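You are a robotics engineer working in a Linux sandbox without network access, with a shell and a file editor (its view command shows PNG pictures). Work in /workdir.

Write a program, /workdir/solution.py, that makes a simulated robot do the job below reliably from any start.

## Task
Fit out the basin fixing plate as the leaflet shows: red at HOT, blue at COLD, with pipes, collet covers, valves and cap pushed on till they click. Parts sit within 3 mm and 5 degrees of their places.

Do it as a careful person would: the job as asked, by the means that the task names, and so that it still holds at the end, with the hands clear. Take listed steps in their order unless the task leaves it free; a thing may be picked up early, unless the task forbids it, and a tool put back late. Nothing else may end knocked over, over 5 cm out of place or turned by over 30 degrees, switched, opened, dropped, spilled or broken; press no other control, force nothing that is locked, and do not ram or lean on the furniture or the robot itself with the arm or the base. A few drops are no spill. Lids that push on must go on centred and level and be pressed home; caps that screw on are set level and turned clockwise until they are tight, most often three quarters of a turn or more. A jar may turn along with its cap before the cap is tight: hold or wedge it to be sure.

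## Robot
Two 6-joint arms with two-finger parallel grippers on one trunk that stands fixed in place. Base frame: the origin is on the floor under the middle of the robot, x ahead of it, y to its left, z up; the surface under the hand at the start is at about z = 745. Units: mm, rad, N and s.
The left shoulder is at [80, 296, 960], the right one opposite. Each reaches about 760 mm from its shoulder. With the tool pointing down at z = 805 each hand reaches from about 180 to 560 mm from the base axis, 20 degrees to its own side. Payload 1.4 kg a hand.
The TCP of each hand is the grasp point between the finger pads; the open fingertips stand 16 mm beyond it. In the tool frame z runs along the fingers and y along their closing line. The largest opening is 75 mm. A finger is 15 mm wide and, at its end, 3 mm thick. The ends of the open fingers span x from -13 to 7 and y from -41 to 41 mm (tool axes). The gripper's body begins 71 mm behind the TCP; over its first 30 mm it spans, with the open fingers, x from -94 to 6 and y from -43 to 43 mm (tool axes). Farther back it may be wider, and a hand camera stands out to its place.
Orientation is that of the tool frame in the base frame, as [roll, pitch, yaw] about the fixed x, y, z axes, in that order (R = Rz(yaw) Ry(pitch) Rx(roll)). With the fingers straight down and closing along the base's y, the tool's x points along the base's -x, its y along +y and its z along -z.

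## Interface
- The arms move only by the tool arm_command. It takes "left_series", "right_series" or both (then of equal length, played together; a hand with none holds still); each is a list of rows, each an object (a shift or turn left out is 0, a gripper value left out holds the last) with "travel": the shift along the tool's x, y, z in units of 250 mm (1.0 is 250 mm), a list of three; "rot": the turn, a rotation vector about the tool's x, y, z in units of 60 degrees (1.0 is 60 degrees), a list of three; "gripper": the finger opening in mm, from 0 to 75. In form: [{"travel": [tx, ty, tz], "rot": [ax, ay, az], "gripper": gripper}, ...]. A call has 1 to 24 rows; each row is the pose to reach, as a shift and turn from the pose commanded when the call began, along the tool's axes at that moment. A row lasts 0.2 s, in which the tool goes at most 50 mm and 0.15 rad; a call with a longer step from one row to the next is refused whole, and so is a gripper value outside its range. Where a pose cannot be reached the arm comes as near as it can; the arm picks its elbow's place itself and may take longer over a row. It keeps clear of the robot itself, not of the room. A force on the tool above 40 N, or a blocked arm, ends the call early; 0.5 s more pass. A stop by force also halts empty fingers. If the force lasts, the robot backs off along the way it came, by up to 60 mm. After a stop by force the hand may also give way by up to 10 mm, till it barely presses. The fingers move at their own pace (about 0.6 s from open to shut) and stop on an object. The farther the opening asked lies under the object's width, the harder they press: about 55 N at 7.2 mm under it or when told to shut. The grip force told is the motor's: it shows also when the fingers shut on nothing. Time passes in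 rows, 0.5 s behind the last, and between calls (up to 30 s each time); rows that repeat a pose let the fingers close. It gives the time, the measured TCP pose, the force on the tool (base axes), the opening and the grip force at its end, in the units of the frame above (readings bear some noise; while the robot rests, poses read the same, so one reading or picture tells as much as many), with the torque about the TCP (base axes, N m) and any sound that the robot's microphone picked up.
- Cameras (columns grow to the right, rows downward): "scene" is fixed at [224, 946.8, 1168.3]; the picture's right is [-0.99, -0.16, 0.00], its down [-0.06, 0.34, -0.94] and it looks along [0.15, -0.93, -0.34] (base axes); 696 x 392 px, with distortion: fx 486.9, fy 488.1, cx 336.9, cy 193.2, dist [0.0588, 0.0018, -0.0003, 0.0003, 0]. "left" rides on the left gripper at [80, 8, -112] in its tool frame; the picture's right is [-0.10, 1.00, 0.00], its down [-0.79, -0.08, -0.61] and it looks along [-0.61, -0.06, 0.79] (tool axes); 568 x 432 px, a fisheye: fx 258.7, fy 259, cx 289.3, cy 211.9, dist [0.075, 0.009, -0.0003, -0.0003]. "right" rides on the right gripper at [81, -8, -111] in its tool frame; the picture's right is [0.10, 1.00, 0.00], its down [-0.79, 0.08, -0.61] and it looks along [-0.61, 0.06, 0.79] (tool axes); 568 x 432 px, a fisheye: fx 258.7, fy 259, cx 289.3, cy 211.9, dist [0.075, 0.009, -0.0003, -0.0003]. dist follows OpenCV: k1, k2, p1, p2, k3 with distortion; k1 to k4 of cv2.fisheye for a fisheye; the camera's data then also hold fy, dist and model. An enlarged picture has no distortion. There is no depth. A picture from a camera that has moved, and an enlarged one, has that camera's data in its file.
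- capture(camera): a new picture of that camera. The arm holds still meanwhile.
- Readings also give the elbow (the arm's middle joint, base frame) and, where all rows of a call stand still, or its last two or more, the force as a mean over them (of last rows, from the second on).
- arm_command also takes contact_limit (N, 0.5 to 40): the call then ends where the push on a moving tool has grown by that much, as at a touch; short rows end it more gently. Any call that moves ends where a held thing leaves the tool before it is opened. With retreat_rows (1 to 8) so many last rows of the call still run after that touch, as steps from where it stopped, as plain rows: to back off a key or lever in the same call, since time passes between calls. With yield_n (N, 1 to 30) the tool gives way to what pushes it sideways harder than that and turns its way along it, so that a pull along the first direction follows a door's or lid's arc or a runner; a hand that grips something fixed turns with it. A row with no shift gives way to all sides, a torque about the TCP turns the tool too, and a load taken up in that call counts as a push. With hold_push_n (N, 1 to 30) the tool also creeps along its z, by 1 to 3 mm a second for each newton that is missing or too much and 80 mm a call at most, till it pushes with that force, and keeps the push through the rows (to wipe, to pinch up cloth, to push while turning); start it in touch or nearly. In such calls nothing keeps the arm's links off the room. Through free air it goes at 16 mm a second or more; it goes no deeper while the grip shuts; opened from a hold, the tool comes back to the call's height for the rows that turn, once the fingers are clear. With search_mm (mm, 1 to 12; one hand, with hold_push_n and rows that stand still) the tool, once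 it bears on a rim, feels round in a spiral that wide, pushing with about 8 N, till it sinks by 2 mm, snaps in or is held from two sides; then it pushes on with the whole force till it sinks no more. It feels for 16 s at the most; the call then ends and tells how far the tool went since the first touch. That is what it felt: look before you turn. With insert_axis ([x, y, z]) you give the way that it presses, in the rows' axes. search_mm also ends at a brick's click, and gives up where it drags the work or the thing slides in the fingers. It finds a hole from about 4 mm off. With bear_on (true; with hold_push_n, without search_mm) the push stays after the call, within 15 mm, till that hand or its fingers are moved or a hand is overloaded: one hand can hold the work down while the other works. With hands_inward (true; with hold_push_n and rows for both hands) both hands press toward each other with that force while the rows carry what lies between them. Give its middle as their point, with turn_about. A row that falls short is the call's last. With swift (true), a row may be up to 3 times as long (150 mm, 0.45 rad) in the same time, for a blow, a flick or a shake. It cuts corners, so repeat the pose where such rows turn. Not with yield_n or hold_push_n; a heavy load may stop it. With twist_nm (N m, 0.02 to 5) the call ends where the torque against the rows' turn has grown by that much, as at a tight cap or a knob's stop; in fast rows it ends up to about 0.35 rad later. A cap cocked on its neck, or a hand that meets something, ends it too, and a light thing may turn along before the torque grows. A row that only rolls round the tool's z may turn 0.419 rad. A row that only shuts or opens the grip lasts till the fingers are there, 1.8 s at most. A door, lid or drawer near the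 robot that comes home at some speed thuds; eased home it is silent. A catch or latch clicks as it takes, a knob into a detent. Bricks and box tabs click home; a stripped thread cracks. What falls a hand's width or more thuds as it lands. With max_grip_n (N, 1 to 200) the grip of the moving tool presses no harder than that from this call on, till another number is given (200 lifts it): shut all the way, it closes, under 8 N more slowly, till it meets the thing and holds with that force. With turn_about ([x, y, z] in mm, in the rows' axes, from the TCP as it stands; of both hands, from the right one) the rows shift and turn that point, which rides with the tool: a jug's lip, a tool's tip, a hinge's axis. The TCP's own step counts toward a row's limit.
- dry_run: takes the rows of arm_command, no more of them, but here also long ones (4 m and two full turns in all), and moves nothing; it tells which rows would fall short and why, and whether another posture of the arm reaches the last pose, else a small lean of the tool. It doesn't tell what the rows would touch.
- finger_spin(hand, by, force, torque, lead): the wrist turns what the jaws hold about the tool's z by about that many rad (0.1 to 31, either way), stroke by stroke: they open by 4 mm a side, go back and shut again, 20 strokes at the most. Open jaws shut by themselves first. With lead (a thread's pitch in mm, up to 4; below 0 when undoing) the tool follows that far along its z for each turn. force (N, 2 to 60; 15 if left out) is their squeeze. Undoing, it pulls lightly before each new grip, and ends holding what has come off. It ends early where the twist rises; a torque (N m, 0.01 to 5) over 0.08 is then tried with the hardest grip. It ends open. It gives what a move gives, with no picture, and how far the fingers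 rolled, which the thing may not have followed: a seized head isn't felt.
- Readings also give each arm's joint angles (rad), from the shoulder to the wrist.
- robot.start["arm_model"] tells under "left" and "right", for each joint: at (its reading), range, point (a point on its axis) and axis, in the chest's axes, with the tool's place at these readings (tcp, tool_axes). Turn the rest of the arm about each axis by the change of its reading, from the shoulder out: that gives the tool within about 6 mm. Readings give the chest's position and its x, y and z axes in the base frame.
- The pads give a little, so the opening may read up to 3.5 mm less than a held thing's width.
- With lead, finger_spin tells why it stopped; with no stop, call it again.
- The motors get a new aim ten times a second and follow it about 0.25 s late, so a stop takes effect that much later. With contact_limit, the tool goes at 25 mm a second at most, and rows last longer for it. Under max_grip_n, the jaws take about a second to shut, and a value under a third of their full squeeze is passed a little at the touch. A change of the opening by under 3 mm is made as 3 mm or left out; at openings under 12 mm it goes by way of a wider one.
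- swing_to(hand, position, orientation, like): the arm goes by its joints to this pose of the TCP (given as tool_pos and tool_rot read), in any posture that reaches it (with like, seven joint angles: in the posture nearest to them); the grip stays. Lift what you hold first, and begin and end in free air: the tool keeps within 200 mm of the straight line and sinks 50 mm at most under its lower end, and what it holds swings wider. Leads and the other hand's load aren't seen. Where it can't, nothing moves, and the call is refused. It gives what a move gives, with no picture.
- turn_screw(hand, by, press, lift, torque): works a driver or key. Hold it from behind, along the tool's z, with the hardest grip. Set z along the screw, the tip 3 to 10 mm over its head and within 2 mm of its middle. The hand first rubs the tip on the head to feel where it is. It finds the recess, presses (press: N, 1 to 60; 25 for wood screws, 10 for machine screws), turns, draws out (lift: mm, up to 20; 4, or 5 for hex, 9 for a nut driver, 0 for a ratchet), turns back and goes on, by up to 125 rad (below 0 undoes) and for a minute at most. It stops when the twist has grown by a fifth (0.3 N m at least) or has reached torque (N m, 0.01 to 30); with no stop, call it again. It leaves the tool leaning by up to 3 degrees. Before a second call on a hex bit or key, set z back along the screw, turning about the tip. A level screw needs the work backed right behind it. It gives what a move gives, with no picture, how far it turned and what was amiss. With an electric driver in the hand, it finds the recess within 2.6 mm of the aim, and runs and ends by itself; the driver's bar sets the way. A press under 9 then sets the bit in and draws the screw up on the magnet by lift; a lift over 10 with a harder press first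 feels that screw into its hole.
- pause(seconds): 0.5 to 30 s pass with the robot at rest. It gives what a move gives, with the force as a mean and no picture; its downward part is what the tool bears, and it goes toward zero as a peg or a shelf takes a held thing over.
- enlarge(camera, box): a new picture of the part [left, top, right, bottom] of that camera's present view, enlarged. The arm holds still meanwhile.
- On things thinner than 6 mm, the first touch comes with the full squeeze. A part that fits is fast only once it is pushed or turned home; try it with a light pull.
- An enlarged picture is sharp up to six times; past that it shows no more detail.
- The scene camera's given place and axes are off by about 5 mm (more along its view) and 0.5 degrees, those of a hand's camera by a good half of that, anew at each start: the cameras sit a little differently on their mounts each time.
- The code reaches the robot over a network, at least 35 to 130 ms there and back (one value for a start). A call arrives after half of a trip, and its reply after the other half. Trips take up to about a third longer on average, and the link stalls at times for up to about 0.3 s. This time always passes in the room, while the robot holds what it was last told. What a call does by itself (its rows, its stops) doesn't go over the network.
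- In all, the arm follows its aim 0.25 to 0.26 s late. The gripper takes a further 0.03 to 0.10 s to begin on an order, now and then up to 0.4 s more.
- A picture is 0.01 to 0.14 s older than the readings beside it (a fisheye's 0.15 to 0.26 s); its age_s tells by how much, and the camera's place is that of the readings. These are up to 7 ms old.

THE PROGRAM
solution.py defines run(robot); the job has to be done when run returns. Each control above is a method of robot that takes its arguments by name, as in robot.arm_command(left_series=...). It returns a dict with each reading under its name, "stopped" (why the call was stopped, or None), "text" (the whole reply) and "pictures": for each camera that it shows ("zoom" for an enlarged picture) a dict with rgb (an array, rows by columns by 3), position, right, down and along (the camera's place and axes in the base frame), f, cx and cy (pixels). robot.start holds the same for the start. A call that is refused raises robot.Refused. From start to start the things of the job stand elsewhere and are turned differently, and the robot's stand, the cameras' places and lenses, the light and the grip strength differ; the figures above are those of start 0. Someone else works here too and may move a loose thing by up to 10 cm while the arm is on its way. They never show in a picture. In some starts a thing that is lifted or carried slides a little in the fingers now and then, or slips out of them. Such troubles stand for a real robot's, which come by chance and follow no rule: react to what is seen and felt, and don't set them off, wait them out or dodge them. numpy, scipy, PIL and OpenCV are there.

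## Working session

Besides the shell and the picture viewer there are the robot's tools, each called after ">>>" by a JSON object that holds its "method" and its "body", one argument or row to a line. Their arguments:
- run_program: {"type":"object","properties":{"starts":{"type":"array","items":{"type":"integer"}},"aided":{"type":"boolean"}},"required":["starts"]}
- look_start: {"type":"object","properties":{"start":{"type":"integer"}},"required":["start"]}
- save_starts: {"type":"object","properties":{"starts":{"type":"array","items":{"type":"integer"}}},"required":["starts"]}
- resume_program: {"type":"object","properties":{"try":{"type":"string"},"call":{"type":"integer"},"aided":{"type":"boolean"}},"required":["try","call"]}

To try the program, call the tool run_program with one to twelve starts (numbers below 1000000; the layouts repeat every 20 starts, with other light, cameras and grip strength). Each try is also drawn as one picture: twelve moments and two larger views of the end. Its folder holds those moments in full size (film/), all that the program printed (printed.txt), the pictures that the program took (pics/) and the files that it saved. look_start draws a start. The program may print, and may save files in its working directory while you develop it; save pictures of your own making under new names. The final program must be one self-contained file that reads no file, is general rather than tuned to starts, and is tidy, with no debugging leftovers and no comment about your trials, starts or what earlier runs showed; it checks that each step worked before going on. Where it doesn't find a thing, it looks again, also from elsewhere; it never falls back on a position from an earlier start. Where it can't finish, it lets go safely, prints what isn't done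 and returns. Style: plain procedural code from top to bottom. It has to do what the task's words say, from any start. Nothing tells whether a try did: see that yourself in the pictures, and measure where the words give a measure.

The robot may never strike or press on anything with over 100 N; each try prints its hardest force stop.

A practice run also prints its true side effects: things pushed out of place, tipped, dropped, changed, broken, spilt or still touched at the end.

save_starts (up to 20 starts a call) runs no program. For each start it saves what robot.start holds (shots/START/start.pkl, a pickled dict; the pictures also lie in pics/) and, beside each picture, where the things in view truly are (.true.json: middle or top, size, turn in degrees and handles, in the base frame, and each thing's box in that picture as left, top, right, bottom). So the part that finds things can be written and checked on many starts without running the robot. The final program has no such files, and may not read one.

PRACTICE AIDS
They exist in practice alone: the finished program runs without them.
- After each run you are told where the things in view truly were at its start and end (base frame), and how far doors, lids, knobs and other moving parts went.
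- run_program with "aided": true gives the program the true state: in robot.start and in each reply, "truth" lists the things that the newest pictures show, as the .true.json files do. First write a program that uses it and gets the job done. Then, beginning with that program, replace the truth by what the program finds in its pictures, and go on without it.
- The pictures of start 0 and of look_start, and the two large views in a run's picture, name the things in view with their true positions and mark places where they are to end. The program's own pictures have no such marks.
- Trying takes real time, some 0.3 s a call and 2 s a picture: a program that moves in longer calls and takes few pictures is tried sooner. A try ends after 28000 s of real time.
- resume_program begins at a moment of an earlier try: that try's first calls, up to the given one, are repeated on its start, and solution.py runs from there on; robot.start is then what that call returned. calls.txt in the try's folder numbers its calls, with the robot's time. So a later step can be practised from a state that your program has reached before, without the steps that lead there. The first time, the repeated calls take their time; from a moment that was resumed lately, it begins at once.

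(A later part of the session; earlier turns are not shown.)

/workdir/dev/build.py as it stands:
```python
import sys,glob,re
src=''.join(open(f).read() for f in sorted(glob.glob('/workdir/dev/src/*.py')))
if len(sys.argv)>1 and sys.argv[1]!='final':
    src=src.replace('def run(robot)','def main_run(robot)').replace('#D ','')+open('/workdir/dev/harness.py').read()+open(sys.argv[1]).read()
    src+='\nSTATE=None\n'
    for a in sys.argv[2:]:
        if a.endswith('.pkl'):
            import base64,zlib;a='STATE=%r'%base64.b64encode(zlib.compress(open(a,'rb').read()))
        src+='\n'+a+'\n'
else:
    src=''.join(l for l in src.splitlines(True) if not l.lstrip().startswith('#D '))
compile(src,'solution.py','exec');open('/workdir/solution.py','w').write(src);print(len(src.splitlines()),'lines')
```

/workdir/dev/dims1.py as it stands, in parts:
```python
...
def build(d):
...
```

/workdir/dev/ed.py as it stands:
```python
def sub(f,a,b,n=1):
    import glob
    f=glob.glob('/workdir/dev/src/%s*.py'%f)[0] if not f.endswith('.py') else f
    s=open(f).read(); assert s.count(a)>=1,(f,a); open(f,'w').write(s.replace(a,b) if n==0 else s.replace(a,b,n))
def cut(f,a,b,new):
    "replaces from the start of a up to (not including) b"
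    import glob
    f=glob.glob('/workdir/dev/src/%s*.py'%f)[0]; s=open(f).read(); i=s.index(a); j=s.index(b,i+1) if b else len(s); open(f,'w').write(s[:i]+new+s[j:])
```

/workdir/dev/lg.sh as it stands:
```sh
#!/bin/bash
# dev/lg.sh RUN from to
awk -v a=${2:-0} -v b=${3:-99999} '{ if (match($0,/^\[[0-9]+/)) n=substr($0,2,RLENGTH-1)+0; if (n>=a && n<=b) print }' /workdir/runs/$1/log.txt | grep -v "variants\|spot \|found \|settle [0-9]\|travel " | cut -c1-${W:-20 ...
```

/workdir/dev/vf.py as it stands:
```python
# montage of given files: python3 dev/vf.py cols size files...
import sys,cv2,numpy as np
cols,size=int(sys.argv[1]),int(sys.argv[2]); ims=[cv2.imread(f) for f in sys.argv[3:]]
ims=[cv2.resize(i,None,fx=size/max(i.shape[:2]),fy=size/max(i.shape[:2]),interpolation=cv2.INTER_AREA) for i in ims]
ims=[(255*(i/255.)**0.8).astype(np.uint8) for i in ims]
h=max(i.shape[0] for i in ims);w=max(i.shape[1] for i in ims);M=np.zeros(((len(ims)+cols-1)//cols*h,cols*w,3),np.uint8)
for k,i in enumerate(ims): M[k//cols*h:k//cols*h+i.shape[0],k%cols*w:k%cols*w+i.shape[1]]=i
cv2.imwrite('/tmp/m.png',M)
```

```bash
cd /workdir && W=190 dev/lg.sh 032_start104 380 435 | cut -c1-190 | grep -v "in hand"; W=150 dev/lg.sh 032_start104 480 541 | grep -E "anchor|seat|settled|stroke [0-9]|home"
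```

```text
[380 903s]    press 16 [-6.8  4.2 30.8  1.3 -0.4] F [-0.3  0.5 16.9] lag [  2.5 119.8  71.8 212.4   1.4   2.5] w 30.2
[381 904s]    >> arm_command {} ['heard: snap']
[381 904s]    press 22 [-9.1  5.3 19.8  2.  -0.7] F [ 2.9 -2.  19.1] lag [  3.6 145.7  90.7 304.5   3.5   0.4] w 30.0
[382 907s]    eased [-1.1  0.6 26.5  0.3  0.3] F [-0.1  0.3  1.6] lag [ 2.5 12.1  1.2 27.   5.9 -2.6] w 30.0
[386 911s]   anchor 0.54 [0.  0.2 0.5] 0.55 [ 0.1  0.4 -0.1]
[386 911s]   home? waste pipe 0.49 [-4.4  2.4  1.   1.2 -0.6] twist -179.43
[389 913s]   anchor 0.55 [-0.5 -0.4  0.2] 0.49 [ 0.1  0.4 -0.1]
[389 913s]   home? waste pipe 0.57 [-4.1  2.4  0.9  2.  -1.2] twist -179.51
[392 917s]   anchor 0.57 [0.4 1.8 0.4] 0.41 [ 0.1  0.4 -0.1]
[392 917s]   home? waste pipe 0.55 [-1.2  0.6  0.5  0.6 -0.3] twist 179.6
[392 917s] BASE [-577.9  -21.3 -758.7   -0.5    0.1] 1.09
[392 917s] ==== waste pipe True
[392 917s] plan patch 4.43 [('left', 90, 'seat')] spots 3 rounds 0
[395 937s]   confirm patch 0.59 0.59 [ 61.3 290.9  16.   -0.3  -0.1] moved [0.7 0.3]
[400 947s]   at grasp [ 0.5 -1.  -0.1] 0.96 [-2.6 -0.7  1.3]
[402 953s]    gripped [ 62.2 292.2  29.6  24.    0.1] F [ 3.6  0.4 -3.7] lag [  5.2 -20.9   2.2  15.    7.   10.2] w 12.5
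[403 956s]    lifted [ 61.2 292.3  74.   24.5   0. ] F [ 6.9  0.4 -6. ] lag [  3.2 -41.6  -0.9 -32.3   6.6   5.1] w 12.3
[405 963s]   watch 16 0.95 40.0 71.99
[411 972s]   anchor 0.55 [-0.4 -0.4 -0.3] 0.52 [0.3 0.5 0.1] 0.57 [-1.6  1.3  0.3]
[411 972s]   seat 0.61 [-0.4 -0.1 -0.3  0.   0. ] moved [-0.   0.   0.1]
[414 981s]   settled [ 0.4  0.1 -0.5] 0.19
[415 983s]   stroke 0 [-0.3  0.7 -6.6]
[415 983s]    stroke [ -0.6   0.7 116.1   0.5  -0.7] F [-0.6  1.1  2.2] lag [  1.8   8.9  -7.7 -38.5  -6.7  -2.7] w 12.3
[420 987s]   anchor 0.52 [ 0.  -0.8 -0.2] 0.52 [0.4 0.5 0. ] 0.49 [-1.4  1.5  0.3]
[420 987s]   seat 0.6 [-0.  -0.5 -0.2  0.   0.1] moved [-0.1  0.   0. ]
[424 998s]   settled [-0.2  0.6 -1.8] 0.62
[425 1000s]   stroke 0 [-0.3  0.7 -2.5]
[425 1000s]    stroke [-0.3  0.3 80.4  0.9 -0.1] F [-3.6  2.9  3.4] lag [ -0.5  17.1 -10.6 -35.7  -6.4  -8.3] w 12.3
[426 1002s]    press 3 [-1.6  0.8 69.1  2.8 -1.6] F [ 0.3 -0.7  1.9] lag [ 0.8 14.4  5.8 13.6  0.9 -6.2] w 12.3
[427 1004s]    eased [-1.4  0.6 68.6  2.9 -1.5] F [-0.1  0.6  0.8] lag [-0.3 -1.8 -0.5 -5.2 -4.6 -5.7] w 12.3
[430 1013s]    down [ 0.5 -0.7 64.7  0.1  0.2] F [-5.2  4.2  3.9] lag [ -0.9  14.3 -25.7 -60.6  12.7 -13. ] w 12.3
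[431 1015s]    >> arm_command {} ["left hand out of reach, approached as far as the arm can: row 1 (row 1: the arm can't take that pose from this posture; short by 0.0 mm and 0.07 rad)"]
[433 1019s]    regained left [  4.7  -9.3   6.3 -22.    1.1  -2.2]
[435 1019s]   anchor 0.51 [-0.2 -1.2  0.3] 0.51 [0.3 0.7 0.1]
[435 1019s]   home? patch 0.68 [-0.1 -0.4  0.  -0.3 -0.2] twist 0.41
[435 1019s] BASE [-577.9  -21.3 -758.7   -0.5    0.1] 1.09
[435 1019s] ==== patch True
[435 1019s] plan hot rose 4.98 [('left', 38, 'seat')] spots 38 rounds 0
[484 1125s]   anchor 0.56 [-1.2  0.7 -0.2] 0.37 [-0.2  0.5  0. ]
[484 1125s]   seat 0.5 [ -1.3 -69.2  27.5  -0.   -0. ] moved [-0.  -0.2 -0.3]
[492 1140s]   settled [-0.6 -0.5 -2.3] 0.49
[493 1142s]   stroke 0 [-0.1 -0.3 -2.2]
[502 1154s]   anchor 0.59 [-0.7  0.7  0.5] 0.38 [-0.2  0.5  0. ]
[502 1154s]   seat 0.42 [ -0.3 -68.8  28.8   0.1   0.1] moved [0.4 0.1 0.3]
[503 1157s]   settled [ 0.4  0.  -0.9] 0.58
[504 1160s]   stroke 1 [ 0.6  0.2 -3.6]
[514 1176s]   anchor 0.58 [-0.6  1.   1. ] 0.38 [-0.2  0.5  0. ] 0.41 [1.5 1.2 1.4]
[514 1176s]   seat 0.59 [ -0.4 -68.7  28.8  -0.1  -0.1] moved [ 0.3  0.1 -0.2]
[515 1179s]   settled [ 0.4 -0.3  0.2] 0.72
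[516 1182s]   stroke 2 [-0.  -0.5 -4.1]
[524 1191s]   anchor 0.57 [-0.3  0.6  1.5] 0.37 [-0.2  0.5  0. ] 0.41 [1.5 1.2 1.5]
[524 1191s]   seat 0.6 [ -0.  -69.   29.4  -0.   -0.1] moved [ 0.2  0.1 -0.1]
[529 1201s]   settled [ 0.1 -0.1 -1.1] 0.27
[530 1203s]   stroke 3 [ 0.8 -0.4 -4.5]
[541 1225s]   anchor 0.56 [-0.9  0.5  1.1] 0.35 [0.1 0.4 0. ]
[541 1225s]   home? cold rose 0.58 [-0.1  0.5  0.  -0.1 -0. ] twist -15.04
[541 1225s] plan collar 5.09 [('left', 45, 'seat')] spots 38 rounds 0
```

```bash
cd /workdir && python3 dev/build.py final && python3 dev/unused.py; cp solution.py dev/final_033.py; python3 -m py_compile solution.py; grep -nE "#D|log\(|dump\(|save_state|open\(|truth|jpg|TRACE" solution.py; awk 'length>130{print FILENAME": "FNR": "length}' solution.py; diff dev/final_027.py solution.py | grep -c '^[<>]'; sed -n '/^def settle/,/^def joint_line/p;/^def look_from/,/^def find_in_hand/p' solution.py
```

```text
2266 lines
unused top run
longest [(127, 1820), (127, 1896), (128, 956), (128, 1439), (129, 1317), (130, 762), (130, 1119), (130, 1281), (130, 1392), (130, 1395), (130, 2111), (131, 1831)] 1 64
987:    logs = np.log(cv2.GaussianBlur(rgb.astype(np.float32), (0, 0), 0.7) + 6)
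1002:    return np.log((light + 6.0) / (around + 6.0)).astype(np.float32)
solution.py: 1831: 131
154
def settle(robot, hand, T, point, within=0.5, height=1.0, degrees=1.0, tries=10):
    """Brings a point that the tool carries to where it is with the tool at T, moving as few joints as will do.

    Joints that stick or jump are used less from then on, and the limits widen from try to try. It ends where the hand is held up.
    """
    weight, doubt = np.r_[[57.3 / degrees] * 3, 1 / within, 1 / within, 1 / height], LEAST_STEP / 2
    for attempt in range(tries):
        off = T @ inverse(tool(hand))
        miss = weight * np.r_[spin_of(off[:3, :3]), point - apply(inverse(off), point)]
        if max(np.linalg.norm(miss[:3]), np.linalg.norm(miss[3:5]), abs(miss[5])) < 1 + attempt / 12:
            return
        motion = weight[:, None] * motion_matrix(hand, posture(hand), point)
        plans = []
        for chosen in np.array(np.meshgrid(*[(0, 1)] * 6)).reshape(6, -1).T[1:]:
            step = np.linalg.lstsq(motion * chosen, miss, rcond=None)[0] * chosen
            step = np.sign(step) * np.maximum(abs(step), LEAST_STEP)
            left = miss - motion @ step
            askew = max(np.linalg.norm(left[:3]) - 1, 0)
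            plans.append((left @ left + 30 * askew ** 2 + ((motion * chosen * doubt) ** 2).sum(), step))
        step = min(plans, key=lambda plan: plan[0])[1]
        aim = posture(hand) + step if abs(step).max() < 0.06 else motor_angles(hand, T)
        if ease(aim) < -0.05 or not follow(robot, hand, [aim]) or abs(aim - posture(hand)).max() > 0.055:
            return
        doubt = np.where(step == 0, doubt, np.sqrt(0.7 * doubt ** 2 + 0.3 * (aim - posture(hand)) ** 2))


def stroke(robot, hand, rise):
    """Raises or lowers the part in the hand by the shoulder alone, which moves it most evenly."""
    step = rise / motion_matrix(hand, posture(hand), held_pose(hand)[:3, 3])[5, 1] * np.eye(6)[1]
    follow(robot, hand, [posture(hand) + step * share for share in np.linspace(0.2, 1, 5)], free=False)


def joint_line(start, end, step=0.09):
def look_from(robot, hand, postures):
    """Pictures from those of the postures that are free."""
    views = []
    park(robot, OTHER[hand])
    for q in postures:
        if room(hand, q, 75, in_the_way(hand)) > 20:
            travel(robot, hand, q, grip=75)
            views.append(snap(robot, hand))
    return views


def board_move(views, least):
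    """How the board has slid on the bench, if the views show the plate's ends more than least (mm) out of place; else None."""
    plate, found = fit_pose(PLATE, WORLD["plate"], views, things()[1:])
    plate = plate if found > 0.33 else find_plate(views)
    if plate is None:
        return None
    move = plate @ inverse(WORLD["plate"])
    move, ends = pose(move[:3, 3] * (1, 1, 0)) @ turn(Z, heading(move[:3, 0])), np.array([PITCH * Y, -PITCH * Y])
    return move if np.linalg.norm(apply(move, ends) - ends, axis=1).max() > least else None


def follow_board(robot):
    """Looks round with both hands. If the board has been moved, lays the work frame on it again and finds the loose parts anew."""
    views = [view for hand in SIDE for view in look_from(robot, hand, look_postures(hand, (0, 0, 60)))]
    move = board_move(views, 3.5)
    if move is None:
        return
    back, loose = inverse(move), [part for part in PART.values() if not part["fitted"]]
    WORLD.update(base=back @ WORLD["base"], leaflet=[(body, back @ T) for body, T in WORLD["leaflet"]])
    WORLD["scene"]["T"] = back @ WORLD["scene"]["T"]
    for part in loose:
        lose_sight_of(part)
    spot_all(loose, [placed(view) for view in views])
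    raise Trouble("the board has been moved")


def search(robot, part):
    """Finds a part anew: first round where it last was, then with both hands all over the bench.

    After each search in vain, the next one looks from other places.
    """
    lose_sight_of(part)
    aside = 30 * turn(Z, 137 * part["sought"])[:3, 0] * bool(part["sought"])
    views, near = [], None if part["last"] is None else apply(part["last"], part["body"]["middle"]) * (1, 1, 0.3)
    hands = sorted(SIDE, key=lambda hand: 0 if near is None else -SIDE[hand] * apply(inverse(WORLD["base"]), near)[1])
    rounds = [] if near is None else [(hands[0], viewpoints(hands[0], near + 2 * aside))]
    rounds += [(hand, look_postures(hand, shift + aside)[first::2])
               for first, shift in ((0, (0, 0, 40)), (1, (-20, 0, 40))) for hand in hands]
    for hand, postures in rounds:
        views += look_from(robot, hand, postures)
        if views:
            if board_move(views, 6) is not None:
                follow_board(robot)
            spot_all([part], views)
        if part["pose"] is not None:
            return
    part["sought"] += 1
    raise Trouble(f"the {part['name']} was not found")


def find_in_hand(hand, views):
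```

```bash
cd /workdir && python3 - <<'E'
exec(open('/workdir/dev/ed.py').read())
sub('80','''"""Looks round with both hands. If the board has been moved, lays the work frame on it again and finds the loose parts anew."""''','''"""Looks round with both hands. If the board has moved, lays the work frame on it again and finds the loose parts anew."""''')
E
python3 dev/build.py final && cp solution.py dev/final_033.py && python3 -m py_compile solution.py
```

```text
2266 lines
```

>>> {"method": "run_program", "body": {
  "starts": [109,111,112,113,115,116,118,119,120,123,125,144]
}}

```text
start 109: the simulator could not run this start; take another

start 111: the simulator could not run this start; take another

start 112: the simulator could not run this start; take another

start 113: the simulator could not run this start; take another

start 115: the simulator could not run this start; take another

start 116: the simulator could not run this start; take another

start 118: the simulator could not run this start; take another

start 119: the simulator could not run this start; take another

start 120: the simulator could not run this start; take another

start 123: the simulator could not run this start; take another

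start 125: the simulator could not run this start; take another

start 144: the program ran to its end; ended at 1338 s after 520 calls; force stops 0; side effects: none; picture: runs/033_start144/film.png
truly, at the start (base frame, mm): chrome pipe rose middle [504.0, 352.0, 763.0], turned -163.0 degrees; chrome pipe rose middle [327.0, 28.0, 751.0], turned 166.0 degrees; moisture board patch middle [640.0, 310.0, 779.0], turned -90.0 degrees; waste pipe collar middle [449.0, -181.0, 762.0], turned 122.0 degrees; hot tail pipe middle [530.0, 210.0, 807.0], turned -90.0 degrees; hot collet cover middle [474.0, -298.0, 762.0], turned 141.0 degrees; hot stop valve middle [420.0, 263.0, 769.0], turned -134.0 degrees; cold tail pipe middle [645.0, -170.0, 807.0], turned -90.0 degrees; cold collet cover middle [336.0, 113.0, 750.0], turned 170.0 degrees; cold stop valve middle [534.0, -315.0, 788.0], turned -90.0 degrees; waste tail pipe middle [670.0, -281.0, 773.0], turned -80.0 degrees; waste test cap middle [615.0, -351.0, 767.0], turned -50.0 degrees; basin tails board middle [560.0, 20.0, 762.0], turned -90.0 degrees; basin fixing plate middle [580.0, 20.0, 798.0], turned -90.0 degrees
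truly, at the end (base frame, mm): chrome pipe rose middle [580.0, 90.0, 839.0], turned 169.0 degrees; chrome pipe rose middle [580.0, -51.0, 839.0], turned 141.0 degrees; moisture board patch middle [579.0, 19.0, 827.0], turned -90.0 degrees; waste pipe collar middle [579.0, 19.0, 839.0], turned 162.0 degrees; hot tail pipe middle [579.0, 90.0, 833.0], turned -102.0 degrees; hot collet cover middle [579.0, 90.0, 812.0], turned -146.0 degrees; hot stop valve middle [573.0, 90.0, 892.0], turned -90.0 degrees; cold tail pipe middle [579.0, -50.0, 833.0], turned -79.0 degrees; cold collet cover middle [579.0, -50.0, 812.0], turned 127.0 degrees; cold stop valve middle [573.0, -50.0, 892.0], turned -89.0 degrees; waste tail pipe middle [579.0, 20.0, 828.0], turned -16.0 degrees; waste test cap middle [579.0, 20.0, 864.0], turned -48.0 degrees
All parts are fitted.
```

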